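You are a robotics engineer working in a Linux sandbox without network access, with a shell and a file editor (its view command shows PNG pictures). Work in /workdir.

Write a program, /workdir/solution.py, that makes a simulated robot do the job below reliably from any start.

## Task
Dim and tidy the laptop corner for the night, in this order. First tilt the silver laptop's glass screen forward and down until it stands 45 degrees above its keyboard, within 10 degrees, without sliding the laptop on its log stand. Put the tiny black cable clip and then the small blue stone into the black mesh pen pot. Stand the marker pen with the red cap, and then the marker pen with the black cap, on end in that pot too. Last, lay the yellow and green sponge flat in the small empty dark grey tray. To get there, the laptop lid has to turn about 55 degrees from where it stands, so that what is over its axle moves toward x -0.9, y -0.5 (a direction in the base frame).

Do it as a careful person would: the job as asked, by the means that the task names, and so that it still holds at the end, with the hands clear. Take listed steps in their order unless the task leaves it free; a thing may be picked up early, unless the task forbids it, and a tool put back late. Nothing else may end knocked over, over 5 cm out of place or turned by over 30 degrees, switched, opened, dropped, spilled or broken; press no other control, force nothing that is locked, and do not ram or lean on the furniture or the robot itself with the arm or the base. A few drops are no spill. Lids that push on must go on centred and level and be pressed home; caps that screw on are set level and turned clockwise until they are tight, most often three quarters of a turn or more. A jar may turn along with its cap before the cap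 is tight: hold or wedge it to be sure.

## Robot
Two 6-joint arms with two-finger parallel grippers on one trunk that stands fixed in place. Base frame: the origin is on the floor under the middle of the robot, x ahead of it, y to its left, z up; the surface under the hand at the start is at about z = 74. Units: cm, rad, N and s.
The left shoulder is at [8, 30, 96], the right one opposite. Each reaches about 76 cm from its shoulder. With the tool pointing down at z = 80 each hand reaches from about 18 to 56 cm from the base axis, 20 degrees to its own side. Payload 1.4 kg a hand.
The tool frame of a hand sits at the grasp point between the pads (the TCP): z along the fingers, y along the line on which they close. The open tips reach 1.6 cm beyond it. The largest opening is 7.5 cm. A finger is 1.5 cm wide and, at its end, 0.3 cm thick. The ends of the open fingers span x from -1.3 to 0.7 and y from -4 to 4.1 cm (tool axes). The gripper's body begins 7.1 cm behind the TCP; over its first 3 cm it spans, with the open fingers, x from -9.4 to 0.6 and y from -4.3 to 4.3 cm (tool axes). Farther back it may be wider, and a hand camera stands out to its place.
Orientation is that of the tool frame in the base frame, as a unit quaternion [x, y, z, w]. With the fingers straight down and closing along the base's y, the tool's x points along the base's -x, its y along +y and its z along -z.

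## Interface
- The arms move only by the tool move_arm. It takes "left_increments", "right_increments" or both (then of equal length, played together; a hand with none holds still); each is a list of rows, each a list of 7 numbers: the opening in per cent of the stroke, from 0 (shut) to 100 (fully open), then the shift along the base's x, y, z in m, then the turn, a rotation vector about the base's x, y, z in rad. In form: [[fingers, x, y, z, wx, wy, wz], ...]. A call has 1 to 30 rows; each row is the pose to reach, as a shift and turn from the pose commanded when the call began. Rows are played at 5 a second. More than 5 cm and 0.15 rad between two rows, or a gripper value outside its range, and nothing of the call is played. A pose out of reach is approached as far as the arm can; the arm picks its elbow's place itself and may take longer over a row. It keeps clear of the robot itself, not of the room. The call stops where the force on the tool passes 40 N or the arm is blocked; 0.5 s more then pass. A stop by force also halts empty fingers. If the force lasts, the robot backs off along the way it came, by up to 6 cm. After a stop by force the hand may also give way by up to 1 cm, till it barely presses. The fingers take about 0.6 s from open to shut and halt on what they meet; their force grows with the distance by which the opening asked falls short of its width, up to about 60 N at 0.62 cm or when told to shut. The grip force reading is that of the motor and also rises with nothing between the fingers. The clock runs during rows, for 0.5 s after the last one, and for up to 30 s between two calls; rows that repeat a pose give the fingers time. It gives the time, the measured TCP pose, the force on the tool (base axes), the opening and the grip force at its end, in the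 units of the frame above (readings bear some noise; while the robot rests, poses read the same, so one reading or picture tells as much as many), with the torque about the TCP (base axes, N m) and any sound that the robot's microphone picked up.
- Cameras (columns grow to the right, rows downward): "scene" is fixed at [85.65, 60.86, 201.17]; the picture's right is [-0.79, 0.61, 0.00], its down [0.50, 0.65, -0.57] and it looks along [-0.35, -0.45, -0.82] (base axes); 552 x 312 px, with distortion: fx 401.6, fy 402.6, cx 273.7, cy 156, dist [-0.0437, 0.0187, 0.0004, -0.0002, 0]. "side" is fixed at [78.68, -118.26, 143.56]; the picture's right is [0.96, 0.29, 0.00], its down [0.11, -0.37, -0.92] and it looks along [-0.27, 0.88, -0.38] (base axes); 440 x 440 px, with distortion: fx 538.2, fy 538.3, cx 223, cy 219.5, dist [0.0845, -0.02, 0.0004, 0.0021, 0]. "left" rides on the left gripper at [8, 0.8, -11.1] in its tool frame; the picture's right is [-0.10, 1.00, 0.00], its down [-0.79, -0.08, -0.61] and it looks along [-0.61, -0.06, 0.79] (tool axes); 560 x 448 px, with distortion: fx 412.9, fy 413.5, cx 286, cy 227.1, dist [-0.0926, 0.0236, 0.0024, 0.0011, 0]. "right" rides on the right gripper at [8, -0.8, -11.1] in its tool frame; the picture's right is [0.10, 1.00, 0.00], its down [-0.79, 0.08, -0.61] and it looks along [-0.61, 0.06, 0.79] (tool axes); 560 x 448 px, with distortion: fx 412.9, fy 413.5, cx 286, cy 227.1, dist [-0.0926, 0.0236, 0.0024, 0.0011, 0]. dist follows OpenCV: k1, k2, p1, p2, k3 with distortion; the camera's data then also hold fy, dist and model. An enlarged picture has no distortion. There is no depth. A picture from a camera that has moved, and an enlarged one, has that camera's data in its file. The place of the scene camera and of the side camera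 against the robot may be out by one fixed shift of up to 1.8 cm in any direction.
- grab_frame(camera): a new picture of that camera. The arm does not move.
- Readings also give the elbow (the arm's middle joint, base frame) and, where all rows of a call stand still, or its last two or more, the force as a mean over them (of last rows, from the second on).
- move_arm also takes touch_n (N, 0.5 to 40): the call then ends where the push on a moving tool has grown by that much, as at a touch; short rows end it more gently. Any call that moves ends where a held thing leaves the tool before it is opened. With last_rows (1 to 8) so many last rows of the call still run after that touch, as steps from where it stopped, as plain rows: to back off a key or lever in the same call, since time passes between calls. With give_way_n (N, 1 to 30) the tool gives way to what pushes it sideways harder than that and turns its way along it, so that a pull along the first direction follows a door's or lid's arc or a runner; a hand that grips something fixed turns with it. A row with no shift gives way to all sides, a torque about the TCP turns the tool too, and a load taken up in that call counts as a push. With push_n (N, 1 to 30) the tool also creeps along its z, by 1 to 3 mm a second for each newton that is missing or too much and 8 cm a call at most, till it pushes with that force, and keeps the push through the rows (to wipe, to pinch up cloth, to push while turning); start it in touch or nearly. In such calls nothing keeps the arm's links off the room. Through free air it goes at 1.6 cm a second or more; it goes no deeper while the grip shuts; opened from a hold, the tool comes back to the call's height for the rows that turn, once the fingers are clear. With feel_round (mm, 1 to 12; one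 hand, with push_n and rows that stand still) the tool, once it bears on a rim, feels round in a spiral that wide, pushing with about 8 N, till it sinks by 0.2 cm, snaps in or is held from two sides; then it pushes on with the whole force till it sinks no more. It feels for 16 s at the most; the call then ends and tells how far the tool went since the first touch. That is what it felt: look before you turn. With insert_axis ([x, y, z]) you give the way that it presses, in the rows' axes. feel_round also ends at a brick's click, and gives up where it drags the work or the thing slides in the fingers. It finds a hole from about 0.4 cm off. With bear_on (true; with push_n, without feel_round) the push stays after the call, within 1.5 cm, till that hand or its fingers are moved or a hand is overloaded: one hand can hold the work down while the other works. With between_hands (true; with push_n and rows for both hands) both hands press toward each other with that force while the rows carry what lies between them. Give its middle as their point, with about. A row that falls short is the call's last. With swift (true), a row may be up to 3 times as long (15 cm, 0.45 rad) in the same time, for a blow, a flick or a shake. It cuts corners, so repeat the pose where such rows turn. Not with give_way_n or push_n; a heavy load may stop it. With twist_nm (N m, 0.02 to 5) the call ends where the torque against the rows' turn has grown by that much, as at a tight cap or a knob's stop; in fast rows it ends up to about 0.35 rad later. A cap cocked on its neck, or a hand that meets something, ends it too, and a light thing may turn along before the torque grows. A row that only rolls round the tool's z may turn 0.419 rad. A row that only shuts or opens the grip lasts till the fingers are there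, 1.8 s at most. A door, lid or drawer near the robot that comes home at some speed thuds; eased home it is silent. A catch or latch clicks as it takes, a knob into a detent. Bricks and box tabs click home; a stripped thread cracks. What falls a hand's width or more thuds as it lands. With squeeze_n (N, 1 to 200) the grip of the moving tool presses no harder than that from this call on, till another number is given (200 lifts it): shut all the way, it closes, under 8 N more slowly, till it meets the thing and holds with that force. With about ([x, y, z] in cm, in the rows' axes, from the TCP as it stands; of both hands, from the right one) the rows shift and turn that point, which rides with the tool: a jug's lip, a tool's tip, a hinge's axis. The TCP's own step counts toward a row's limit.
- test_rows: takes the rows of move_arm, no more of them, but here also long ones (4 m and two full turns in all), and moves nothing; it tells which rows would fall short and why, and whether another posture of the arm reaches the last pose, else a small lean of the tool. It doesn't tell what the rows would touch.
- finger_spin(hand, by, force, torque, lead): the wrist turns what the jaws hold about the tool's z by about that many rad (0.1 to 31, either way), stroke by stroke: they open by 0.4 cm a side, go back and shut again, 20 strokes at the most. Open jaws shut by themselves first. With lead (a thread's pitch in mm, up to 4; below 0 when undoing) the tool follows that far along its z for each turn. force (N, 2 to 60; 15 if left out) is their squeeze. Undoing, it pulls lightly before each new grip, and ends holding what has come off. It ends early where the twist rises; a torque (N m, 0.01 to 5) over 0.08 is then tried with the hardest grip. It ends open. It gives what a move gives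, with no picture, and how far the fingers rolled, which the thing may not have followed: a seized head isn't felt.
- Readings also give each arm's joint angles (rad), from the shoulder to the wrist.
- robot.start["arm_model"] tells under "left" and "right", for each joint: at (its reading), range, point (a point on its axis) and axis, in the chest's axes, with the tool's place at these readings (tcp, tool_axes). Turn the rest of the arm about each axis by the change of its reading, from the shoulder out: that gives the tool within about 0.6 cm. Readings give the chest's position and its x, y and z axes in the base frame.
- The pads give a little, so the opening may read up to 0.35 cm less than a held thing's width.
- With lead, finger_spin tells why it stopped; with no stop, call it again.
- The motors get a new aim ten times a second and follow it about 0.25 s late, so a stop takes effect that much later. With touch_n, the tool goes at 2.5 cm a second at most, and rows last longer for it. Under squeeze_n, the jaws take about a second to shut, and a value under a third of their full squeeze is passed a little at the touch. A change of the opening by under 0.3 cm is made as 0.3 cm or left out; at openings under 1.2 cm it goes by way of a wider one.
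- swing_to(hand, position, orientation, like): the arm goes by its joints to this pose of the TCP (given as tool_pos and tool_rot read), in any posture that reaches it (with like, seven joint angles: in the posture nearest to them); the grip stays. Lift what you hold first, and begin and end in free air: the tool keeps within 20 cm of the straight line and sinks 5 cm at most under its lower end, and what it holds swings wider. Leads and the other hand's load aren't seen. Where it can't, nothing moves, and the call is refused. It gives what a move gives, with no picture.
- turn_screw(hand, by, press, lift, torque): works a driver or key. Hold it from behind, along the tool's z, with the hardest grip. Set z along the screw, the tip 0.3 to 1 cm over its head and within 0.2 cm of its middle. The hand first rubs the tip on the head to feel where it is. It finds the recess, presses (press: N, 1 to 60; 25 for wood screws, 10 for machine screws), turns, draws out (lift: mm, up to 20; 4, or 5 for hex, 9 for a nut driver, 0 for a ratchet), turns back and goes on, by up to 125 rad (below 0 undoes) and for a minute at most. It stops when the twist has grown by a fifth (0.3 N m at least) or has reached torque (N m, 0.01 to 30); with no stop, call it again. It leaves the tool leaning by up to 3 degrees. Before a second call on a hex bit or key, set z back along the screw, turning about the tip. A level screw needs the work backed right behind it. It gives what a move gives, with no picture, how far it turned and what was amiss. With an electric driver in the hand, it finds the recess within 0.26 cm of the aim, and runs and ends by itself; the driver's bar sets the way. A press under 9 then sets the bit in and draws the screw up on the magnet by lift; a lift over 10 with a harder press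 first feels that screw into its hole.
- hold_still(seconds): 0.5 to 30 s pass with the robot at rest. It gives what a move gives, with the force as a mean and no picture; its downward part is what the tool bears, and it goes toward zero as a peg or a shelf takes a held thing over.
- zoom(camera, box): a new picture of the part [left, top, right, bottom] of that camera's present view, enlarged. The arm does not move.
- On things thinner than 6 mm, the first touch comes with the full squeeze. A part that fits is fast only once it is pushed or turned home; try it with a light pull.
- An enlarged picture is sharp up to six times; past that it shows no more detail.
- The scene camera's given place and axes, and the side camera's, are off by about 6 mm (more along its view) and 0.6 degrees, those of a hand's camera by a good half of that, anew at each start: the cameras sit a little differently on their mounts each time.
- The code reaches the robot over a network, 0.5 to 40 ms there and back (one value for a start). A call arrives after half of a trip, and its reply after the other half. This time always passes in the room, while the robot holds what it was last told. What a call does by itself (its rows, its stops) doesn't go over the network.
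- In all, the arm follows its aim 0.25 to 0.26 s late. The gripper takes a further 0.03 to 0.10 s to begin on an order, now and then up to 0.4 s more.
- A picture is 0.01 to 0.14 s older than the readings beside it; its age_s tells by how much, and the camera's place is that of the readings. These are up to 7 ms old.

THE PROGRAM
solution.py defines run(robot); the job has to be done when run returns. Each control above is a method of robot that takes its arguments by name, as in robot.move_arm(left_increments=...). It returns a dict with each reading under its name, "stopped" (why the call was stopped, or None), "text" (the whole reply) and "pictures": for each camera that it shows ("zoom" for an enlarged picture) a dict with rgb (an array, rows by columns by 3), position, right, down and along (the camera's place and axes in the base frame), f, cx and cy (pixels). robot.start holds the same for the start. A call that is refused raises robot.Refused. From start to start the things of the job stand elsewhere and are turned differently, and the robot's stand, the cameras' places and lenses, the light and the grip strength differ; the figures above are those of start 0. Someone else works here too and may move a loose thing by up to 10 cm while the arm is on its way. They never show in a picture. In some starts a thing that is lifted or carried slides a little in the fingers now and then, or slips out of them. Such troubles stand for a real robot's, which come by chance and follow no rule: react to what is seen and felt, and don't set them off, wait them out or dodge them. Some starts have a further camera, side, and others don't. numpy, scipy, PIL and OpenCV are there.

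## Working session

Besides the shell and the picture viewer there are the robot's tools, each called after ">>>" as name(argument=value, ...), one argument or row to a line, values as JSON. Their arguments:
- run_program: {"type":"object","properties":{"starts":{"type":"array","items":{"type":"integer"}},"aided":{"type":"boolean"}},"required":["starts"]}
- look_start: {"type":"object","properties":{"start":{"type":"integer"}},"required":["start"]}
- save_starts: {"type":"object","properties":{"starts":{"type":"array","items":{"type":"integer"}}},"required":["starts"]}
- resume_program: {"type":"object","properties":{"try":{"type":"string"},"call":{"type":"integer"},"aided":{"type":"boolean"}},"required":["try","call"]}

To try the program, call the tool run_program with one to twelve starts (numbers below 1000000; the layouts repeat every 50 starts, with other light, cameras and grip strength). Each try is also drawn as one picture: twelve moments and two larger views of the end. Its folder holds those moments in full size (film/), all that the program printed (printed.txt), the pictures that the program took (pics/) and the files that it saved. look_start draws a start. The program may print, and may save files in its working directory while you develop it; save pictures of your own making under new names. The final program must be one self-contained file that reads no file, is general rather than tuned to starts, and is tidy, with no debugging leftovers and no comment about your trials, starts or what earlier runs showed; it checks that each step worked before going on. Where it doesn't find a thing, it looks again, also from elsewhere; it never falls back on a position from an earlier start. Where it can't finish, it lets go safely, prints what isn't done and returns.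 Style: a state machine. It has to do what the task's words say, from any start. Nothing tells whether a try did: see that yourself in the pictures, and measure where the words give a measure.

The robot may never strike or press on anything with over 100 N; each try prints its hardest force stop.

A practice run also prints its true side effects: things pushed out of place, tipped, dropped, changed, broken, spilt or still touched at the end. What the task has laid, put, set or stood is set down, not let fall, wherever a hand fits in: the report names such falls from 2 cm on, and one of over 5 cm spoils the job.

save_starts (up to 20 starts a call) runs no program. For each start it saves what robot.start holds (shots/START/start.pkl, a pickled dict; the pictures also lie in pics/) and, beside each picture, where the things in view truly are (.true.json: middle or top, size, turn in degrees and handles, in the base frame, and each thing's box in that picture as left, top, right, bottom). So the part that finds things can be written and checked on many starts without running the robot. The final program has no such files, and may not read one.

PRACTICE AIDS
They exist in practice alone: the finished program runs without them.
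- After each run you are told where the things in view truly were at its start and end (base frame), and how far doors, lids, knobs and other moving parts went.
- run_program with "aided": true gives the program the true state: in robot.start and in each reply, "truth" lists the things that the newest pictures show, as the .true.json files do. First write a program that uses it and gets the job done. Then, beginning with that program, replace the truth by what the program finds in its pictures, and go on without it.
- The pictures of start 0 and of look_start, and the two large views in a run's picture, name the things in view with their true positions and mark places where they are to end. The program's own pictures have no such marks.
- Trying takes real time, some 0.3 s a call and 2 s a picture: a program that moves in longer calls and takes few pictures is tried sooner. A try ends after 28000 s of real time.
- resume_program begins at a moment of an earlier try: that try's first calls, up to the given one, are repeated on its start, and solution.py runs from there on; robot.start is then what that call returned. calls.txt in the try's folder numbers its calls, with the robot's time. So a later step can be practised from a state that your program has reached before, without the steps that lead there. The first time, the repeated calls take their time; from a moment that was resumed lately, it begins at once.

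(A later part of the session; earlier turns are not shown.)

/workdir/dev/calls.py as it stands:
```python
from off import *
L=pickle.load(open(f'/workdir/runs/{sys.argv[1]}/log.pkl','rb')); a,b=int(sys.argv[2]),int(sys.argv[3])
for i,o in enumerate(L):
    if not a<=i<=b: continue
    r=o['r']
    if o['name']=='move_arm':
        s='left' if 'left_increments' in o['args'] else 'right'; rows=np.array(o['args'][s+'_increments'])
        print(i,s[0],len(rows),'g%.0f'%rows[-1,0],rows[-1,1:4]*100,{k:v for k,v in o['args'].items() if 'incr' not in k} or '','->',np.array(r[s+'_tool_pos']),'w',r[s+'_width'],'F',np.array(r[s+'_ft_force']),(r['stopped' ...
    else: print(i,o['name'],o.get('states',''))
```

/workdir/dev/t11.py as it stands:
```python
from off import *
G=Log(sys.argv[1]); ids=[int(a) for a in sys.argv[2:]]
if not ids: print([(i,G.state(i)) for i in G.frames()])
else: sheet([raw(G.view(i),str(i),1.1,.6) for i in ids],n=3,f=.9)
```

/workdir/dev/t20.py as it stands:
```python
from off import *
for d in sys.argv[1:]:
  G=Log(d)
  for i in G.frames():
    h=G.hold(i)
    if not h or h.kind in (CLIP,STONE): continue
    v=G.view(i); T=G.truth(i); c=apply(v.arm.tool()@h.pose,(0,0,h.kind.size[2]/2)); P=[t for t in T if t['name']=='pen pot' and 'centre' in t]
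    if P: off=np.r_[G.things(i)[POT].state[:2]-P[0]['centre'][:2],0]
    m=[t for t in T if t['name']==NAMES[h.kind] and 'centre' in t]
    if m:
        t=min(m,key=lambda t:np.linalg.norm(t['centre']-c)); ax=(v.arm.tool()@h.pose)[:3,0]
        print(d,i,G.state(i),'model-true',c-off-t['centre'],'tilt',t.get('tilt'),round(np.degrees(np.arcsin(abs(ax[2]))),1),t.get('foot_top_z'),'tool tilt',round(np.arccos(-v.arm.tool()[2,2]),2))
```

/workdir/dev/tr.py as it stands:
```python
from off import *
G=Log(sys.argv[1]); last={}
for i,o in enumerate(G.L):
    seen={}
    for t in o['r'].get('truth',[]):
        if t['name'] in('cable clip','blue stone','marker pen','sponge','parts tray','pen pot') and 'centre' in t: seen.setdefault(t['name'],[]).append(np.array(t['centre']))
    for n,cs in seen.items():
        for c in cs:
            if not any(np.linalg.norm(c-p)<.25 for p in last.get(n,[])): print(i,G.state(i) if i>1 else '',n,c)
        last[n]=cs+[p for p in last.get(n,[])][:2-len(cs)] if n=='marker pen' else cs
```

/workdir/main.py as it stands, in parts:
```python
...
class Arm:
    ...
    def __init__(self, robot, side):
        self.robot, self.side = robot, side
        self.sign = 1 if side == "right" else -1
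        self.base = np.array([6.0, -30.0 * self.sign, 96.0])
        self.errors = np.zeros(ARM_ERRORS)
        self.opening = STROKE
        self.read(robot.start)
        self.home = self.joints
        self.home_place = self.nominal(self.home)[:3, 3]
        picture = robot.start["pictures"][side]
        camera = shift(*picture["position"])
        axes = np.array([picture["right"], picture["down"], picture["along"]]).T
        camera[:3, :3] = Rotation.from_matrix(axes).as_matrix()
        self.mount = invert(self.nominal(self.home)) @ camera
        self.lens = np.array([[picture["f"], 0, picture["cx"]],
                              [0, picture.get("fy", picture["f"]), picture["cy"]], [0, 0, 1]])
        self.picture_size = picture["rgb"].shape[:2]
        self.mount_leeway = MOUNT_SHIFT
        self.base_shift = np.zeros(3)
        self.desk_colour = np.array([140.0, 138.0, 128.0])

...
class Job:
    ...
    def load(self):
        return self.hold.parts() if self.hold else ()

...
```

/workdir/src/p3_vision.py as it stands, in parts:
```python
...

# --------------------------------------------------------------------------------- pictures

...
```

>>> run_program(
  starts=[4,12,57],
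  aided=true,
)

```text
start 4: the program ran to its end; ended at 475 s after 200 calls; force stops 0; side effects: pen pot tipped; pen pot was pushed out of place; marker is still touched; picture: runs/017_start4/film.png
truly, at the start (base frame, cm): laptop lid middle [59.0, 27.9, 95.8], turned to 100.1 degrees (shut 0.0, open 125.0); cable clip middle [34.2, -19.5, 75.1], turned -96.0 degrees; pen pot middle [55.4, -9.0, 78.9], turned 78.0 degrees; blue stone middle [42.9, -8.3, 75.2], turned 22.0 degrees; marker pen middle [35.6, -30.4, 74.9], turned 143.0 degrees; pen pot top [55.4, -9.0, 74.4], turned 78.0 degrees; marker pen middle [47.6, -15.3, 74.9], turned 88.0 degrees; sponge middle [31.6, -10.1, 75.6]; parts tray top [56.0, -22.0, 74.3], turned -90.0 degrees; laptop function key middle [40.8, 30.1, 84.2], slid to -0.0 (shut 0.0, open 0.2); laptop control key middle [39.7, 32.0, 84.2], slid to -0.0 (shut 0.0, open 0.2); laptop alt key middle [41.9, 28.2, 84.2], slid to -0.0 (shut 0.0, open 0.2); laptop shift key middle [42.1, 32.1, 84.2], slid to -0.0 (shut 0.0, open 0.2); laptop z key middle [43.8, 29.3, 84.2], slid to -0.0 (shut 0.0, open 0.2); laptop a key middle [44.6, 32.3, 84.2], slid to -0.0 (shut 0.0, open 0.2); laptop caps key middle [43.5, 34.2, 84.2], slid to -0.0 (shut 0.0, open 0.2)
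truly, at the end (base frame, cm): laptop lid middle [50.2, 22.9, 92.5], turned to 43.9 degrees (shut 0.0, open 125.0); cable clip middle [52.5, -10.8, 75.4], turned 117.0 degrees; pen pot middle [49.6, -12.3, 77.9], turned 124.0 degrees; blue stone middle [51.1, -12.5, 76.1], turned 13.0 degrees; marker pen middle [46.5, -13.0, 75.4], turned 40.0 degrees; pen pot top [53.4, -9.8, 78.0], turned 124.0 degrees; marker pen middle [24.5, -41.4, 91.2], turned 135.0 degrees; sponge middle [31.6, -10.1, 75.6]; parts tray top [56.6, -22.9, 74.3], turned -90.0 degrees; computer mouse middle [41.5, -53.1, 76.1], turned -92.0 degrees; computer mouse scroll wheel middle [44.2, -52.9, 76.7], turned to -0.0 degrees (shut 0.0, open 360.0); laptop control key middle [39.7, 32.0, 84.2], slid to -0.0 (shut 0.0, open 0.2); laptop shift key middle [42.1, 32.1, 84.2], slid to -0.0 (shut 0.0, open 0.2); laptop function key middle [40.8, 30.1, 84.2], slid to -0.0 (shut 0.0, open 0.2); laptop tab key middle [45.3, 35.2, 84.2], slid to -0.0 (shut 0.0, open 0.2); laptop escape key middle [47.2, 36.3, 84.2], slid to -0.0 (shut 0.0, open 0.2)
truly, parts that move: laptop lid turns from 0 (shut) to 125 (open) degrees: 100.1 at the start, 43.9 to 100.1 on the way, 43.9 at the end; laptop function key slides from 0 (shut) to 2 (open) mm: -0 at the start, -0 to -0 on the way, -0 at the end; laptop control key slides from 0 (shut) to 2 (open) mm: -0 at the start, -0 to -0 on the way, -0 at the end; laptop alt key slides from 0 (shut) to 2 (open) mm: -0 at the start, -0 to -0 on the way, -0 at the end; laptop shift key slides from 0 (shut) to 2 (open) mm: -0 at the start, -0 to -0 on the way, -0 at the end; laptop z key slides from 0 (shut) to 2 (open) mm: -0 at the start, -0 to -0 on the way, -0 at the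 end; laptop a key slides from 0 (shut) to 2 (open) mm: -0 at the start, -0 to -0 on the way, -0 at the end; laptop caps key slides from 0 (shut) to 2 (open) mm: -0 at the start, -0 to -0 on the way, -0 at the end
[0 t0] survey [17 t25] find_lid [26 t56] tilt_lid [32 t56] check_lid The screen stands at 44 degrees.
Done: tilt the laptop's screen to 45 degrees.
[34 t93] approach [38 t104] grasp [43 t116] aim [45 t121] put_in [53 t137] check_pot lying {'cable clip': array([-1., -1.])}
Done: put the cable clip into the pot.
[57 t144] approach [61 t154] grasp [67 t167] aim [69 t172] put_in [77 t188] check_pot lying {'blue stone': array([0.6, 0.6]), 'cable clip': array([-1.6, -1.2])}
Done: put the blue stone into the pot.
[81 t195] approach [85 t204] grasp [90 t215] aim [92 t218] stand in hand 0.52 [-0.2  -0.05  0.09  0.    0.11]
[94 t225] stand in hand 0.62 [ 0.22 -0.06  0.09  0.   -0.05]
short 0.19 spot [-2.55  1.48  0.4 ] score 5.1
grain 0.072
[104 t242] check_pot standing marker with the red cap 0.79 [[-0.87  1.39  0.76]
 [ 3.38 -2.18 12.12]]
Done: stand the marker with the red cap in the pot.
[108 t253] approach Setback in APPROACH: the marker with the black cap is not where it was
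[112 t263] recover [112 t263] search [116 t276] approach [120 t287] grasp [126 t299] aim [128 t305] stand in hand 0.84 [ 0.28 -0.03  0.01 -0.01 -0.34]
[130 t311] stand in hand 0.95 [ 0.12  0.05  0.03 -0.02 -0.3 ]
[132 t315] stand in hand 0.97 [-0.42  0.    0.02 -0.02 -0.01]
short 4.7 spot [ 0.76 -2.85  0.4 ] score 5.6
Setback in STAND: the marker with the black cap did not get into the pot
[141 t332] recover [146 t341] aim Setback in AIM: the pen pot is not where it was
[150 t348] recover [151 t350] search Setback in SEARCH: not to be found: pen pot
[175 t410] recover [176 t415] search Setback in SEARCH: not to be found: pen pot
[200 t474] finish [200 t474] set_down Setback in FINISH: there is no bare place on the desk
Not done: stand the marker with the black cap in the pot.
Not done: lay the sponge in the tray.
cpu 123 calls 201

start 12: the program ran to its end; ended at 679 s after 307 calls; force stops 0; side effects: sponge is still touched; sponge doesn't lie flat; picture: runs/017_start12/film.png
truly, at the start (base frame, cm): laptop lid middle [64.0, 27.9, 95.8], turned to 100.1 degrees (shut 0.0, open 125.0); cable clip middle [42.0, -32.0, 75.1], turned -32.0 degrees; pen pot middle [62.0, -7.0, 78.9], turned -90.0 degrees; blue stone middle [45.4, -15.0, 75.2], turned 16.0 degrees; marker pen middle [48.0, -32.4, 74.9], turned 101.0 degrees; pen pot top [62.0, -7.0, 74.4], turned -90.0 degrees; marker pen middle [59.0, -15.7, 74.9], turned -176.0 degrees; sponge middle [36.7, -23.3, 75.6]; parts tray top [59.8, -26.4, 74.3], turned 88.0 degrees; laptop control key middle [44.7, 32.0, 84.2], slid to -0.0 (shut 0.0, open 0.2); laptop function key middle [45.8, 30.1, 84.2], slid to -0.0 (shut 0.0, open 0.2); laptop alt key middle [46.9, 28.2, 84.2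], slid to -0.0 (shut 0.0, open 0.2); laptop shift key middle [47.1, 32.1, 84.2], slid to -0.0 (shut 0.0, open 0.2); laptop z key middle [48.8, 29.3, 84.2], slid to -0.0 (shut 0.0, open 0.2); laptop caps key middle [48.5, 34.2, 84.2], slid to -0.0 (shut 0.0, open 0.2); laptop a key middle [49.6, 32.3, 84.2], slid to -0.0 (shut 0.0, open 0.2)
truly, at the end (base frame, cm): laptop lid middle [55.2, 22.8, 92.4], turned to 43.3 degrees (shut 0.0, open 125.0); cable clip middle [65.1, -1.3, 75.5], turned -11.0 degrees; pen pot middle [64.3, -3.5, 78.9], turned -105.0 degrees; blue stone middle [66.3, -3.8, 75.6], turned 26.0 degrees; marker pen middle [65.3, -3.2, 80.6], turned -34.0 degrees; pen pot top [64.3, -3.5, 74.4], turned -105.0 degrees; marker pen middle [62.6, -3.3, 81.1], turned 0.0 degrees; sponge middle [28.1, -35.7, 95.2]; parts tray top [59.8, -26.4, 74.3], turned 89.0 degrees; laptop control key middle [44.7, 32.0, 84.2], slid to -0.0 (shut 0.0, open 0.2); laptop shift key middle [47.1, 32.1, 84.2], slid to -0.0 (shut 0.0, open 0.2); laptop caps key middle [48.5, 34.2, 84.2], slid to -0.0 (shut 0.0, open 0.2); laptop function key middle [45.8, 30.1, 84.2], slid to -0.0 (shut 0.0, open 0.2); laptop tab key middle [50.3, 35.2, 84.2], slid to -0.0 (shut 0.0, open 0.2); laptop a key middle [49.5, 32.3, 84.2], slid to -0.0 (shut 0.0, open 0.2); laptop alt key middle [46.9, 28.2, 84.2], slid to -0.0 (shut 0.0, open 0.2)
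truly, parts that move: laptop lid turns from 0 (shut) to 125 (open) degrees: 100.1 at the start, 43.3 to 100.1 on the way, 43.3 at the end; laptop control key slides from 0 (shut) to 2 (open) mm: -0 at the start, -0 to -0 on the way, -0 at the end; laptop function key slides from 0 (shut) to 2 (open) mm: -0 at the start, -0 to -0 on the way, -0 at the end; laptop alt key slides from 0 (shut) to 2 (open) mm: -0 at the start, -0 to -0 on the way, -0 at the end; laptop shift key slides from 0 (shut) to 2 (open) mm: -0 at the start, -0 to -0 on the way, -0 at the end; laptop z key slides from 0 (shut) to 2 (open) mm: -0 at the start, -0 to -0 on the way, -0 at the end; laptop caps key slides from 0 (shut) to 2 (open) mm: -0 at the start, -0 to -0 on the way, -0 at the end; laptop a key slides from 0 (shut) to 2 (open) mm: -0 at the start, -0 to -0 on the way, -0 at the end

Setback in STAND: the marker with the red cap did not get into the pot
[115 t261] recover [116 t262] aim [118 t268] stand in hand 0.66 [ 0.13  0.06 -0.03  0.01 -0.04]
short 9.37 spot [1.48 2.55 0.4 ] score 6.2
Setback in STAND: the marker with the red cap did not get into the pot
[126 t286] recover [127 t288] aim [129 t294] stand in hand 0.64 [ 0.03  0.09 -0.02  0.01  0.  ]
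short 9.36 spot [1.48 2.55 0.4 ] score 5.3
Setback in STAND: the marker with the red cap did not get into the pot
[137 t312] recover [138 t314] aim [140 t320] stand in hand 0.62 [-0.12  0.19  0.04  0.03  0.02]
short 2.61 spot [ 2.55 -1.48  0.4 ] score 4.1
grain 0.039
[150 t341] aim Setback in AIM: the pen pot is not where it was
[154 t350] recover [155 t352] search [163 t368] aim [165 t375] stand in hand 0.64 [ 0.3  -0.1  -0.08 -0.02  0.08]
[167 t382] stand in hand 0.7 [-0.01  0.01  0.    0.01  0.25]
[169 t386] stand in hand 0.79 [-0.28  0.06  0.07  0.01  0.13]
[171 t390] stand in hand 0.75 [ 0.    0.04  0.07  0.   -0.01]
short 2.22 spot [1.47 2.55 0.4 ] score 6.0
grain 0.041
[183 t410] aim [185 t416] stand in hand 0.74 [ 0.07  0.06  0.02  0.01 -0.01]
short -0.06 spot [-0.76  2.85  0.4 ] score 3.0
grain 0.073
[195 t435] check_pot standing marker with the red cap 0.46 [[-1.34  2.37  0.75]
 [ 3.56 -1.68 11.66]]
Done: stand the marker with the red cap in the pot.
[199 t442] approach [203 t450] grasp [209 t463] aim [209 t463] set_down [215 t480] approach [219 t490] grasp [224 t501] aim [226 t506] stand in hand 0.7 [0.03 0.03 0.07 0.01 0.02]
short 1.83 spot [1.48 2.55 0.4 ] score 4.5
grain 0.028
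[238 t530] aim [240 t534] stand in hand 0.7 [0.06 0.03 0.1  0.   0.04]
short 2.0 spot [ 1.47 -2.55  0.4 ] score 4.1
grain 0.033
[251 t558] aim [253 t564] stand in hand 0.65 [ 0.02  0.04  0.09 -0.01  0.01]
short 2.07 spot [2.95 0.   0.4 ] score 3.0
grain 0.023
[265 t588] aim [267 t594] stand in hand 0.69 [-0.07 -0.01 -0.02  0.02  0.24]
[269 t599] stand in hand 0.69 [-0.02  0.   -0.01  0.01  0.01]
short -0.19 spot [-2.95  0.    0.4 ] score 2.5
grain 0.052
[279 t618] check_pot standing marker with the red cap 0.42 [[-0.9   2.37  0.76]
 [ 2.33 -1.84 12.24]]
standing marker with the black cap 0.72 [[-2.    0.    0.8 ]
 [-1.86  0.   13.44]]
Done: stand the marker with the black cap in the pot.
[283 t626] approach [287 t638] grasp [292 t650] aim [294 t652] lay [301 t666] check_tray sponge 0.46 [5.43 3.92] [ 0.31  0.25  0.05  0.   -0.  ]
Done: lay the sponge in the tray.
[305 t674] finish cpu 116 calls 308

start 57: the program ran to its end; ended at 546 s after 233 calls; force stops 0; side effects: none; picture: runs/017_start57/film.png
truly, at the start (base frame, cm): laptop lid middle [59.0, 27.9, 95.8], turned to 100.1 degrees (shut 0.0, open 125.0); cable clip middle [37.5, -21.6, 75.1], turned -23.0 degrees; pen pot middle [56.2, -16.1, 78.9], turned 55.0 degrees; blue stone middle [32.2, -4.9, 75.2], turned 150.0 degrees; marker pen middle [31.5, -30.2, 74.9], turned -137.0 degrees; pen pot top [56.2, -16.1, 74.4], turned 55.0 degrees; marker pen middle [43.9, -8.2, 74.9], turned 90.0 degrees; sponge middle [35.6, -12.8, 75.6]; parts tray top [51.0, -30.4, 74.3], turned 101.0 degrees; laptop function key middle [40.8, 30.1, 84.2], slid to -0.0 (shut 0.0, open 0.2); laptop control key middle [39.7, 32.0, 84.2], slid to -0.0 (shut 0.0, open 0.2); laptop alt key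 middle [41.9, 28.2, 84.2], slid to -0.0 (shut 0.0, open 0.2); laptop shift key middle [42.1, 32.1, 84.2], slid to -0.0 (shut 0.0, open 0.2); laptop z key middle [43.8, 29.3, 84.2], slid to -0.0 (shut 0.0, open 0.2); laptop a key middle [44.6, 32.3, 84.2], slid to -0.0 (shut 0.0, open 0.2); laptop caps key middle [43.5, 34.2, 84.2], slid to -0.0 (shut 0.0, open 0.2)
truly, at the end (base frame, cm): laptop lid middle [50.1, 22.8, 92.3], turned to 42.5 degrees (shut 0.0, open 125.0); cable clip middle [56.5, -14.5, 75.2], turned -155.0 degrees; pen pot middle [57.4, -16.0, 78.9], turned 54.0 degrees; blue stone middle [57.9, -17.6, 75.9], turned 35.0 degrees; marker pen middle [56.4, -15.6, 80.6], turned -140.0 degrees; pen pot top [57.4, -16.0, 74.4], turned 54.0 degrees; marker pen middle [57.6, -17.1, 80.7], turned 39.0 degrees; sponge middle [50.9, -31.0, 76.0]; parts tray top [51.2, -30.4, 74.3], turned 100.0 degrees; laptop tab key middle [45.3, 35.2, 84.2], slid to -0.0 (shut 0.0, open 0.2); laptop a key middle [44.5, 32.3, 84.2], slid to -0.0 (shut 0.0, open 0.2); laptop escape key middle [47.2, 36.3, 84.2], slid to -0.0 (shut 0.0, open 0.2); laptop q key middle [46.4, 33.3, 84.2], slid to -0.0 (shut 0.0, open 0.2); computer mouse middle [41.5, -53.1, 76.1], turned -92.0 degrees; laptop one key middle [48.3, 34.4, 84.2], slid to -0.0 (shut 0.0, open 0.2); laptop s key middle [45.6, 30.4, 84.2], slid to -0.0 (shut 0.0, open 0.2)
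truly, parts that move: laptop lid turns from 0 (shut) to 125 (open) degrees: 100.1 at the start, 42.5 to 100.1 on the way, 42.5 at the end; laptop function key slides from 0 (shut) to 2 (open) mm: -0 at the start, -0 to -0 on the way, -0 at the end; laptop control key slides from 0 (shut) to 2 (open) mm: -0 at the start, -0 to -0 on the way, -0 at the end; laptop alt key slides from 0 (shut) to 2 (open) mm: -0 at the start, -0 to -0 on the way, -0 at the end; laptop shift key slides from 0 (shut) to 2 (open) mm: -0 at the start, -0 to -0 on the way, -0 at the end; laptop z key slides from 0 (shut) to 2 (open) mm: -0 at the start, -0 to -0 on the way, -0 at the end; laptop a key slides from 0 (shut) to 2 (open) mm: -0 at the start, -0 to -0 on the way, -0 at the end; laptop caps key slides from 0 (shut) to 2 (open) mm: -0 at the start, -0 to -0 on the way, -0 at the end
[0 t0] survey [17 t24] find_lid [26 t54] tilt_lid [34 t54] check_lid The screen stands at 43 degrees.
Done: tilt the laptop's screen to 45 degrees.
[36 t94] approach [40 t101] grasp [45 t113] aim [47 t117] put_in [56 t135] check_pot lying {'cable clip': array([-2. ,  1.2])}
Done: put the cable clip into the pot.
[60 t142] approach [65 t156] grasp [70 t168] aim [72 t175] put_in [80 t193] check_pot lying {'blue stone': array([ 0.2, -1.8]), 'cable clip': array([-1.6,  1.4])}
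Done: put the blue stone into the pot.
[84 t200] approach [88 t211] grasp Setback in GRASP: the fingers missed the marker with the red cap
[96 t226] recover [98 t230] approach Setback in APPROACH: the marker with the red cap is not where it was
[100 t236] recover [100 t236] search [105 t247] approach [109 t261] grasp [114 t272] aim [116 t278] stand in hand 0.75 [-0.1   0.03  0.07  0.    0.05]
short 0.16 spot [2.09 2.09 0.4 ] score 6.1
grain 0.073
[126 t299] check_pot standing marker with the red cap 0.64 [[ 0.84  1.89  1.95]
 [-4.35 -1.47 12.97]]
Done: stand the marker with the red cap in the pot.
[128 t306] approach [132 t318] grasp [137 t329] aim [140 t339] stand in hand 0.76 [ 0.12 -0.03  0.06  0.   -0.12]
[142 t344] stand in hand 0.76 [ 0.09 -0.05  0.08  0.   -0.01]
short -0.02 spot [2.85 0.76 0.4 ] score 6.6
grain 0.02
[152 t361] check_pot standing marker with the red cap 0.6 [[ 1.8   1.9   1.93]
 [-4.43 -1.31 12.45]]
standing marker with the black cap 0.66 [[-0.08 -0.48  0.79]
 [-2.58  0.18 13.16]]
Setback in CHECK_POT: the marker with the black cap lies beside the pot
[154 t366] recover [154 t366] approach Setback in APPROACH: the marker with the black cap is not where it was
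[156 t374] recover [156 t374] search [182 t433] check_pot standing marker with the red cap 0.4 [[ 2.28 -1.04  3.13]
 [-4.75 -2.33 13.55]]
standing marker with the black cap 0.4 [[-1.36 -0.48  0.78]
 [ 2.93  0.15 12.65]]
Done: stand the marker with the black cap in the pot.
[186 t441] approach [190 t451] grasp [195 t462] aim [197 t465] lay [204 t482] check_tray sponge 0.72 [5.07 4.73] [ 0.01  0.05 -0.02 -0.   -0.  ]
[208 t490] approach [212 t499] grasp [218 t512] aim [220 t516] lay [227 t534] check_tray sponge 0.58 [5.37 3.8 ] [ 0.17  0.05  0.06 -0.01  0.  ]
Done: lay the sponge in the tray.
[231 t541] finish cpu 113 calls 234
```

```bash
cd /workdir/dev; python3 calls.py 017_start4 120 147; python3 t11.py 017_start4 128 130 132 134; python3 t20.py 017_start4
```

```text
120 grab_frame ['grasp']
121 r 5 g47 [-0.24 -0.18 -2.33] {'touch_n': 18.0} -> [ 47.53 -20.73  79.61] w 3.51 F [-2.6  0.8  1.8]  
122 r 5 g47 [ 0.11  0.01 -1.71] {'touch_n': 18.0} -> [ 47.75 -20.85  77.92] w 3.51 F [-0.8  0.8  1.7]  
123 r 5 g47 [-0.18  0.19 -2.24] {'touch_n': 18.0} -> [ 47.4  -20.73  75.71] w 3.51 F [-2.   0.6  3.3]  
124 r 4 g47 [0.21 0.09 0.01] {'touch_n': 18.0} -> [ 47.45 -20.65  75.7 ] w 3.51 F [-3.  -0.3  3. ]  
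125 r 4 g0 [0. 0. 0.] {'squeeze_n': 25} -> [ 47.61 -20.64  75.71] w 1.59 F [-0.7 -0.1  3.1]  
126 r 9 g0 [-0.05 -0.01  6.01]  -> [ 47.07 -20.58  80.43] w 1.59 F [ 0.6 -0.5 -2.5]  ['aim']
127 r 22 g0 [6.8  0.51 9.  ]  -> [ 53.99 -20.23  89.15] w 1.59 F [-0.5  0.2 -2.6]  
128 grab_frame ['stand']
129 r 22 g0 [-2.57 10.69  7.89]  -> [51.65 -9.39 98.64] w 1.59 F [-0.4 -0.1  2.6]  
130 grab_frame ['stand']
131 r 13 g0 [-0.37 -0.06 -0.97]  -> [51.28 -9.53 97.75] w 1.59 F [ 0.5 -0.2  1.4]  
132 grab_frame ['stand']
133 r 12 g0 [-0.1   0.1   0.39]  -> [51.16 -9.38 97.84] w 1.59 F [1.2 1.2 0.3]  
134 grab_frame 
135 r 4 g0 [ 0.01 -0.16 -1.18]  -> [51.29 -9.47 96.76] w 1.59 F [0.5 2.1 1.5]  
136 r 4 g0 [-0.12 -0.06 -0.78] {'touch_n': 18.0} -> [51.45 -9.33 96.16] w 1.59 F [6.1 3.4 3.4]  
137 r 7 g0 [ 0.73 -0.73 -3.59] {'touch_n': 18.0} -> [53.48 -8.87 95.54] w 1.59 F [0.4 1.6 6.4]  
138 r 7 g0 [-1.36 -1.14 -3.02] {'touch_n': 18.0} -> [ 52.03 -10.59  90.98] w 1.59 F [-2.3 -0.1  3.2]  
139 r 5 g0 [0.14 0.52 1.58] {'touch_n': 18.0} -> [ 51.41 -10.72  90.9 ] w 1.59 F [4.7 2.2 1.8]  
140 r 4 g0 [ 0.34 -0.01 -0.18]  -> [ 51.41 -10.75  90.89] w 1.59 F [3.1 1.8 2.8]  
141 r 9 g0 [-0.18  1.17  6.89]  -> [ 50.81 -10.01  96.15] w 1.59 F [ 0.3 -0.1 -2.9]  ['recover']
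142 r 9 g0 [-0.02 -0.01  6.  ] {'touch_n': 18.0} -> [ 50.74  -9.82 103.56] w 1.59 F [-5.2 -3.  -3.4]  
143 r 4 g0 [ 0.04 -0.22 -1.37] {'touch_n': 18.0} -> [ 50.78  -9.98 102.39] w 1.59 F [-0.8  0.3  1.1]  
144 r 4 g0 [ 0.08 -0.11 -0.27] {'touch_n': 18.0} -> [ 50.69 -10.03 101.8 ] w 1.59 F [-2.6 -2.2 -0.6]  
145 r 4 g0 [ 0.15 -0.04  0.33] {'touch_n': 18.0} -> [ 50.88 -10.05 102.11] w 1.59 F [-5.2 -1.7 -3.2]  
146 r 4 g0 [0. 0. 0.] {'squeeze_n': 25} -> [ 50.89 -10.05 102.12] w 1.59 F [-5.  -2.3 -2.9]  ['aim']
147 r 14 g0 [ -0.23  -8.06 -11.5 ]  -> [ 50.73 -18.25  90.52] w 1.59 F [1.  0.3 1. ]  
017_start4 92 aim model-true [-0.01  0.19  0.07] tilt 27 26.5 [83.9, 91.6] tool tilt 0.46
017_start4 94 stand model-true [ 0.5  -0.02  0.11] tilt 87 78.3 [86.3, 100.0] tool tilt 1.51
017_start4 96 stand model-true [ 0.08 -0.59  0.41] tilt 86 77.5 [85.0, 98.8] tool tilt 1.49
017_start4 102 stand model-true [-0.2  -0.1   0.31] tilt 87 80.1 [74.3, 88.1] tool tilt 1.51
017_start4 128 aim model-true [-1.87 -0.96  1.81] tilt 73 49.0 [76.5, 90.0] tool tilt 0.43
017_start4 130 stand model-true [-1.95 -1.42 -0.56] tilt 125 76.2 [88.9, 101.1] tool tilt 1.31
017_start4 132 stand model-true [-0.53 -0.61  0.01] tilt 105 77.6 [86.0, 99.6] tool tilt 0.95
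017_start4 134 stand model-true [1.07 0.07 0.31] tilt 88 77.7 [85.4, 99.1] tool tilt 0.66
017_start4 148 aim model-true [-2.89 -4.1  -1.33] tilt 42 75.1 [81.3, 91.4] tool tilt 0.25
017_start4 150 aim model-true [-2.91 -2.74 -0.8 ] tilt 50 85.7 [82.4, 94.0] tool tilt 0.43
017_start4 153 search model-true [-3.48 -3.07 -1.75] tilt 30 61.7 [90.9, 98.7] tool tilt 0.01
017_start4 155 search model-true [-3.7  -5.27 -1.66] tilt 34 66.9 [91.9, 100.5] tool tilt 0.1
017_start4 157 search model-true [-2.76 -3.82 -0.95] tilt 49 84.2 [85.8, 97.2] tool tilt 0.41
017_start4 159 search model-true [-5.44 -8.05 -1.27] tilt 43 77.2 [89.7, 100.0] tool tilt 0.28
017_start4 161 search model-true [-4.67 -4.07 -0.9 ] tilt 46 78.3 [85.1, 96.1] tool tilt 0.3
017_start4 163 search model-true [-5.49 -3.03 -0.74] tilt 51 84.2 [89.2, 100.9] tool tilt 0.41
017_start4 165 search model-true [-4.54 -5.34 -1.72] tilt 31 61.2 [89.1, 97.2] tool tilt 0.01
017_start4 167 search model-true [-5.4  -4.32 -1.77] tilt 27 55.6 [91.2, 98.1] tool tilt 0.09
017_start4 169 search model-true [-4.52 -6.84 -1.18] tilt 40 72.2 [86.9, 96.8] tool tilt 0.2
017_start4 171 search model-true [-5.32 -3.77 -1.45] tilt 35 66.0 [87.0, 95.8] tool tilt 0.09
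017_start4 173 search model-true [-6.52 -4.93 -2.09] tilt 20 44.2 [89.4, 93.8] tool tilt 0.29
017_start4 175 search model-true [-6.86 -6.59 -1.84] tilt 23 49.9 [89.8, 95.3] tool tilt 0.19
017_start4 178 search model-true [-6.05 -6.81 -1.57] tilt 35 65.8 [91.4, 100.2] tool tilt 0.09
017_start4 180 search model-true [-6.62 -7.75 -1.06] tilt 46 78.3 [89.9, 100.7] tool tilt 0.3
017_start4 182 search model-true [-5.66 -4.95 -1.69] tilt 31 60.9 [89.6, 97.6] tool tilt 0.01
017_start4 184 search model-true [-6.54 -4.1  -1.83] tilt 28 56.1 [90.8, 97.9] tool tilt 0.08
017_start4 186 search model-true [-5.82 -3.69 -1.01] tilt 45 77.3 [85.0, 95.7] tool tilt 0.29
017_start4 188 search model-true [-5.26 -5.4  -0.62] tilt 54 83.6 [84.8, 96.8] tool tilt 0.4
017_start4 190 search model-true [-5.51 -3.97 -0.51] tilt 54 84.3 [88.8, 100.9] tool tilt 0.41
017_start4 192 search model-true [-4.62 -5.72 -1.33] tilt 34 61.2 [89.6, 98.2] tool tilt 0.01
017_start4 194 search model-true [-4.64 -7.69 -1.02] tilt 43 72.3 [86.4, 96.8] tool tilt 0.2
017_start4 196 search model-true [-5.44 -4.67 -0.88] tilt 42 66.4 [85.8, 96.0] tool tilt 0.1
017_start4 198 search model-true [-5.48 -5.95 -1.15] tilt 26 44.1 [87.5, 94.0] tool tilt 0.29
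017_start4 200 search model-true [-5.91 -7.25 -0.69] tilt 32 49.9 [87.0, 95.3] tool tilt 0.19
```

View /workdir/view/a.png

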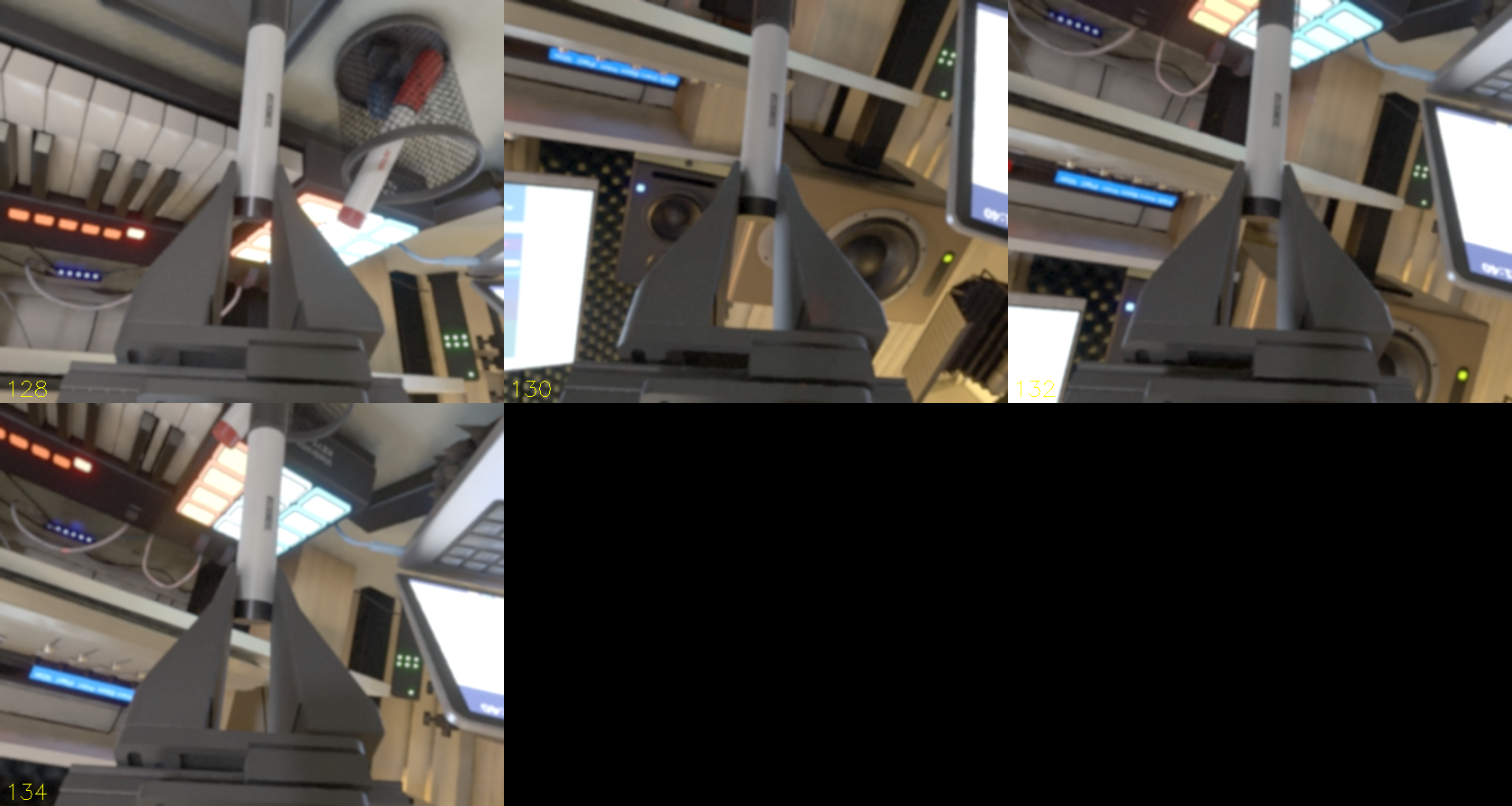

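```bash
cd /workdir/dev; python3 - <<'E'
import pickle,numpy as np,cv2
np.set_printoptions(precision=2,suppress=True,linewidth=170)
ims=[]
for s in range(40):
    r=pickle.load(open(f'/workdir/shots/{s}/start.pkl','rb')); p=r['pictures']['scene']
    print(s,np.array(p['position']).round().astype(int),p['rgb'].shape[:2],round(p['f']),'side' in r['pictures'] and np.array(r['pictures']['side']['position']).round().astype(int),end=' | ' if s%2==0 else '\n')
    if s in(1,2,3,4,5,6,7,8,12): 
        im=np.zeros((340,560,3),np.uint8); x=p['rgb'][:,:,::-1]; k=min(340/x.shape[0],560/x.shape[1]); x=cv2.resize(x,None,fx=k,fy=k); im[:x.shape[0],:x.shape[1]]=x; cv2.putText(im,str(s),(5,330),0,.8,(0,255,255)); ims.append(im)
cv2.imwrite('/workdir/view/a.png',cv2.resize(np.vstack([np.hstack(ims[i:i+3]) for i in (0,3,6)]),None,fx=.9,fy=.9))
E
```

```text
0 [ 86  61 201] (312, 552) 402 [  79 -118  144] | 1 [ 77  46 169] (312, 552) 402 [  70 -124  136]
2 [-39 103 227] (312, 552) 402 [ 82 -68 121] | 3 [ 73  65 147] (312, 552) 402 [  70 -169  127]
4 [ 66  70 150] (312, 552) 402 [-33 -89 153] | 5 [ 34  54 176] (312, 552) 402 [  99 -101  149]
6 [ 96  30 166] (312, 552) 402 [ 89 -81 118] | 7 [ 90  51 156] (312, 552) 402 [ 68 -87 119]
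8 [ 89  -9 181] (312, 552) 311 [ 93 -62 130] | 9 [ 76  60 159] (312, 552) 402 [102 -98 150]
10 [ 53  66 160] (312, 552) 402 [ 84 -70 134] | 11 [ 69  77 161] (312, 552) 402 [  68 -115  134]
12 [101  22 169] (312, 552) 402 [  64 -121  140] | 13 [ 42  53 178] (312, 552) 402 [  64 -126  121]
14 [105  19 167] (312, 552) 402 [ 92 -76 130] | 15 [ 88 -73 149] (312, 552) 249 [  74 -127  129]
16 [ 84  72 193] (312, 552) 402 [ 68 -85 117] | 17 [103 -87 171] (312, 552) 379 [  92 -151  148]
18 [ 78  38 173] (312, 552) 402 [  58 -118  137] | 19 [119   2 160] (312, 552) 372 [ 97 -57 140]
20 [ 92  30 168] (312, 552) 402 [  52 -123  151] | 21 [ 93  32 161] (312, 552) 402 [ 59 -82 131]
22 [111  40 195] (312, 552) 402 [ 105 -107  150] | 23 [ 94 -15 175] (312, 552) 293 [ 93 -62 126]
24 [ 28  57 171] (312, 552) 402 [  88 -106  145] | 25 [ 95  27 162] (312, 552) 402 [  57 -126  133]
26 [100  38 161] (312, 552) 402 [104 -67 123] | 27 [  2  48 174] (312, 552) 402 [ 98 -68 126]
28 [ 94  27 174] (312, 552) 402 [ 93 -64 139] | 29 [ 41  55 178] (312, 552) 402 [ 94 -77 121]
30 [ 69  70 151] (312, 552) 402 [ 81 -87 129] | 31 [ 92 -48 161] (312, 552) 254 [ -35 -101  136]
32 [ 92  36 165] (312, 552) 402 [ 71 -80 138] | 33 [ 94  36 171] (312, 552) 402 [ 97 -72 127]
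34 [ 84  36 173] (312, 552) 402 [  61 -166  133] | 35 [ 38  51 173] (312, 552) 402 [ 96 -74 131]
36 [ 19  47 173] (312, 552) 391 [  69 -125  127] | 37 [ 87  46 158] (312, 552) 402 [ 101 -141  167]
38 [100  38 160] (312, 552) 402 [ 97 -65 139] | 39 [ 97  33 163] (312, 552) 402 [ -18 -118  131]
```

View /workdir/view/a.png

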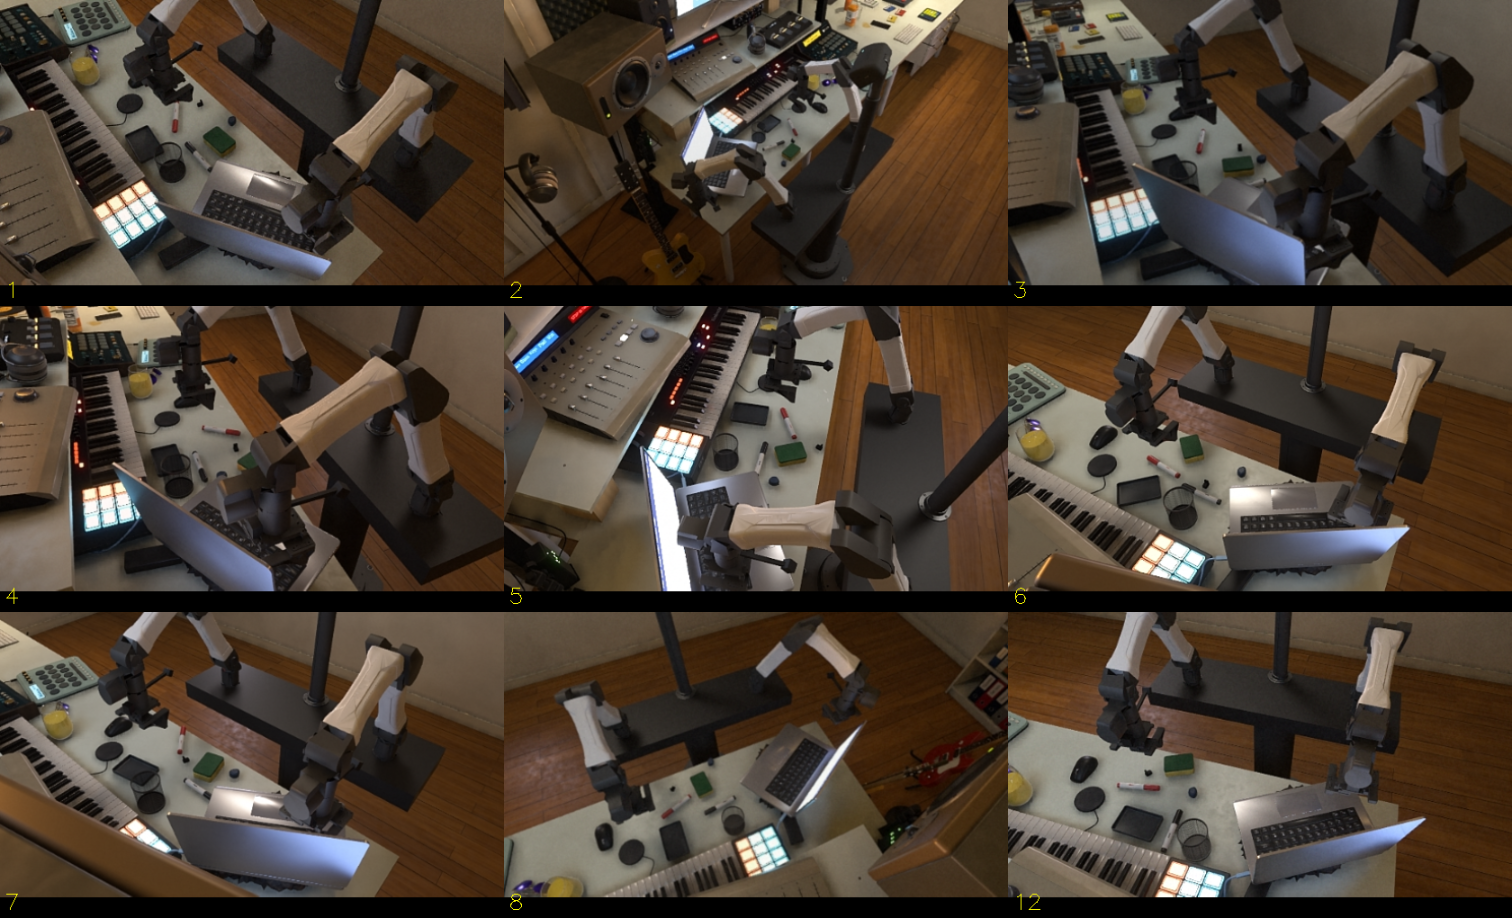

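```bash
cd /workdir/dev; head -c 1100 ../runs/017_start12/printed.txt | tail -c 620; python3 t20.py 017_start12 | cut -c13- | head -24; python3 calls.py 017_start12 107 116; python3 calls.py 017_start12 290 307;  python3 tr.py 017_start12 | grep pot
```

```text
e: put the blue stone into the pot.
[86 t190] approach Setback in APPROACH: the marker with the red cap is not where it was
[90 t201] recover [90 t201] search [94 t212] approach [98 t221] grasp [103 t232] aim [105 t238] stand in hand 0.63 [-0.01  0.09  0.09  0.   -0.07]
[107 t244] stand in hand 0.62 [-0.18  0.11  0.06  0.01 -0.02]
short 9.61 spot [ 2.85 -0.76  0.4 ] score 5.8
Setback in STAND: the marker with the red cap did not get into the pot
[115 t261] recover [116 t262] aim [118 t268] stand in hand 0.66 [ 0.13  0.06 -0.03  0.01 -0.04]
short 9.37 spot [1.48 2.55 0.4 ] score 6.2
Setback in STAND: the marker wi105 aim model-true [-0.19  0.17  0.05] tilt 24 24.3 [83.2, 90.3] tool tilt 0.43
107 stand model-true [-0.22 -0.57  0.01] tilt 90 81.1 [86.9, 100.5] tool tilt 1.56
109 stand model-true [-0.44 -1.08  0.12] tilt 87 77.9 [85.4, 99.1] tool tilt 1.52
118 aim model-true [-0.93 -1.16  0.35] tilt 25 20.3 [83.2, 90.7] tool tilt 0.44
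120 stand model-true [-0.78  0.15 -0.14] tilt 93 80.6 [85.6, 99.3] tool tilt 1.61
129 aim model-true [-0.47 -0.12  0.59] tilt 26 18.0 [83.8, 91.3] tool tilt 0.44
131 stand model-true [-0.62  0.37  0.11] tilt 89 74.5 [85.4, 99.0] tool tilt 1.55
140 aim model-true [-1.    0.17  0.68] tilt 25 17.1 [83.2, 90.6] tool tilt 0.43
142 stand model-true [-0.72 -0.62  0.11] tilt 86 74.7 [85.0, 98.7] tool tilt 1.5
149 stand model-true [ 1.76 -0.03 -0.14] tilt 102 74.5 [76.3, 90.1] tool tilt 1.42
152 aim model-true [1.72 1.5  1.9 ] tilt 48 21.5 [81.6, 93.0] tool tilt 0.48
154 aim model-true [1.68 1.94 2.12] tilt 44 17.7 [81.0, 91.9] tool tilt 0.42
157 search model-true [2.46 2.12 2.49] tilt 24 4.6 [91.4, 98.3] tool tilt 0.03
159 search model-true [2.06 1.51 2.25] tilt 38 10.4 [86.5, 96.3] tool tilt 0.29
161 search model-true [2.42 1.17 2.  ] tilt 44 16.9 [90.4, 101.1] tool tilt 0.4
163 search model-true [2.58 2.68 2.32] tilt 27 0.5 [93.0, 100.6] tool tilt 0.1
165 aim model-true [-0.93 -0.19  1.96] tilt 47 19.9 [80.3, 91.4] tool tilt 0.45
167 stand model-true [-2.27 -0.32 -0.46] tilt 110 80.8 [86.8, 100.2] tool tilt 1.62
169 stand model-true [-1.87  0.36 -0.19] tilt 108 80.8 [85.9, 99.5] tool tilt 1.57
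171 stand model-true [-0.59 -0.18  0.02] tilt 105 78.4 [86.0, 99.7] tool tilt 1.51
173 stand model-true [-0.04  0.16 -0.05] tilt 97 79.2 [85.9, 99.7] tool tilt 1.37
182 stand model-true [ 0.26  1.48 -0.06] tilt 96 75.8 [76.7, 90.4] tool tilt 1.45
185 aim model-true [ 0.11  1.18 -0.28] tilt 43 47.1 [82.6, 93.3] tool tilt 0.48
187 stand model-true [ 0.48  0.51 -0.13] tilt 85 78.5 [85.9, 99.7] tool tilt 1.28
107 grab_frame ['stand']
108 r 18 g0 [-1.39  3.22 -1.78]  -> [62.13 -3.1  97.76] w 1.96 F [1.1 1.1 1.4]  
109 grab_frame 
110 r 4 g0 [ 0.31 -0.17 -0.98]  -> [62.13 -3.16 96.16] w 1.96 F [-5.1 -0.4  0.5]  
111 r 4 g0 [ 0.25 -0.03 -0.16] {'touch_n': 18.0} -> [62.4  -3.31 96.11] w 1.96 F [-3.7 -0.4  1.2]  
112 r 7 g0 [ 0.56 -0.89 -3.57] {'touch_n': 18.0} -> [63.3  -3.64 95.71] w 1.96 F [-4.7 -1.5  5.5]  
113 r 7 g0 [-0.33 -0.52 -3.17] {'touch_n': 18.0} -> [63.49 -3.69 95.59] w 1.96 F [-5.7  0.1  6.1]  
114 r 5 g0 [0.61 0.73 4.35]  -> [63.51 -3.64 95.8 ] w 1.96 F [-4.6 -0.7  2.2]  
115 r 5 g0 [-1.12  0.37  2.  ]  -> [62.86 -3.84 96.13] w 1.96 F [5.1 0.7 0. ]  ['recover']
116 r 4 g0 [0. 0. 0.] {'squeeze_n': 25} -> [62.85 -3.84 96.13] w 1.96 F [6.  0.7 0.6]  ['aim']
290 r 5 g100 [-0.13  0.   -2.19] {'touch_n': 18.0} -> [ 36.87 -23.44  77.22] w 7.45 F [-0.9  0.2  1.1]  
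291 r 4 g0 [0. 0. 0.] {'squeeze_n': 6} -> [ 37.02 -23.46  77.18] w 4.98 F [-0.9 -0.1  2.9]  
292 r 9 g0 [-0.05  0.08  6.09]  -> [ 36.45 -23.43  82.59] w 4.97 F [-0.6 -0.4 -2.9]  ['aim']
293 r 7 g0 [9.59 0.48 9.01]  -> [ 46.32 -22.87  92.19] w 4.97 F [-3.5  0.6 -0.7]  
294 grab_frame ['lay']
295 r 11 g0 [13.36 -3.86 -8.15]  -> [ 59.88 -26.76  84.23] w 4.97 F [-7.6  0.9 -0.9]  
296 r 5 g0 [-0.2   0.04 -1.82] {'touch_n': 18.0} -> [ 59.72 -26.67  82.71] w 4.97 F [0.7 0.4 1.6]  
297 r 5 g0 [-0.02 -0.11 -1.63] {'touch_n': 18.0} -> [ 59.8  -26.77  81.29] w 4.97 F [ 0.1 -0.2  0.4]  
298 r 4 g0 [-0.07 -0.06 -1.52] {'touch_n': 18.0} -> [ 59.69 -26.75  79.65] w 4.97 F [0.1 0.6 2.8]  
299 r 5 g0 [-0.01 -0.06 -1.59] {'touch_n': 18.0} -> [ 59.76 -26.87  78.2 ] w 4.97 F [ 0.  -0.1  1.1]  
300 r 4 g100 [0. 0. 0.]  -> [ 59.64 -26.87  77.85] w 7.47 F [2.2 0.8 1.1]  
301 r 9 g100 [0.01 0.   6.  ]  -> [ 59.23 -26.87  82.32] w 7.47 F [-0.7  0.  -2.8]  ['check_tray']
302 r 17 g100 [-4.89 -0.47  6.6 ]  -> [ 54.47 -27.69  89.19] w 7.47 F [ 4.3 -0.2  0.3]  
303 grab_frame 
304 r 13 g100 [ 0.92 -7.82 -3.37]  -> [ 55.61 -35.2   86.94] w 7.47 F [1.  0.8 1.1]  
305 grab_frame ['finish']
306 r 13 g100 [-27.58  -1.18  11.23]  -> [ 28.15 -36.33  97.77] w 7.47 F [ 2.4 -0.8  1.5]  
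307 l 4 g0 [-0.13  0.29 -0.32]  -> [24.7  46.42 97.69] w 0.0 F [2.3 1.5 1.2]  
0  pen pot [62.  -7.  78.9]
112 stand pen pot [63.4 -6.3 78.9]
115 stand pen pot [61.8 -7.2 78.9]
123 stand pen pot [63.  -6.9 79. ]
126 stand pen pot [61.8 -7.3 78.9]
134 stand pen pot [62.7 -6.7 78.9]
135 stand pen pot [62.9 -6.5 79. ]
137 stand pen pot [60.9 -7.1 78.9]
145 stand pen pot [61.7 -6.7 79.3]
146 stand pen pot [62.6 -6.4 79.8]
147 stand pen pot [64.2 -4.7 78.9]
179 stand pen pot [64.2 -3.9 78.9]
234 stand pen pot [64.3 -2.7 78.9]
251 stand pen pot [64.2 -3.6 78.9]
```

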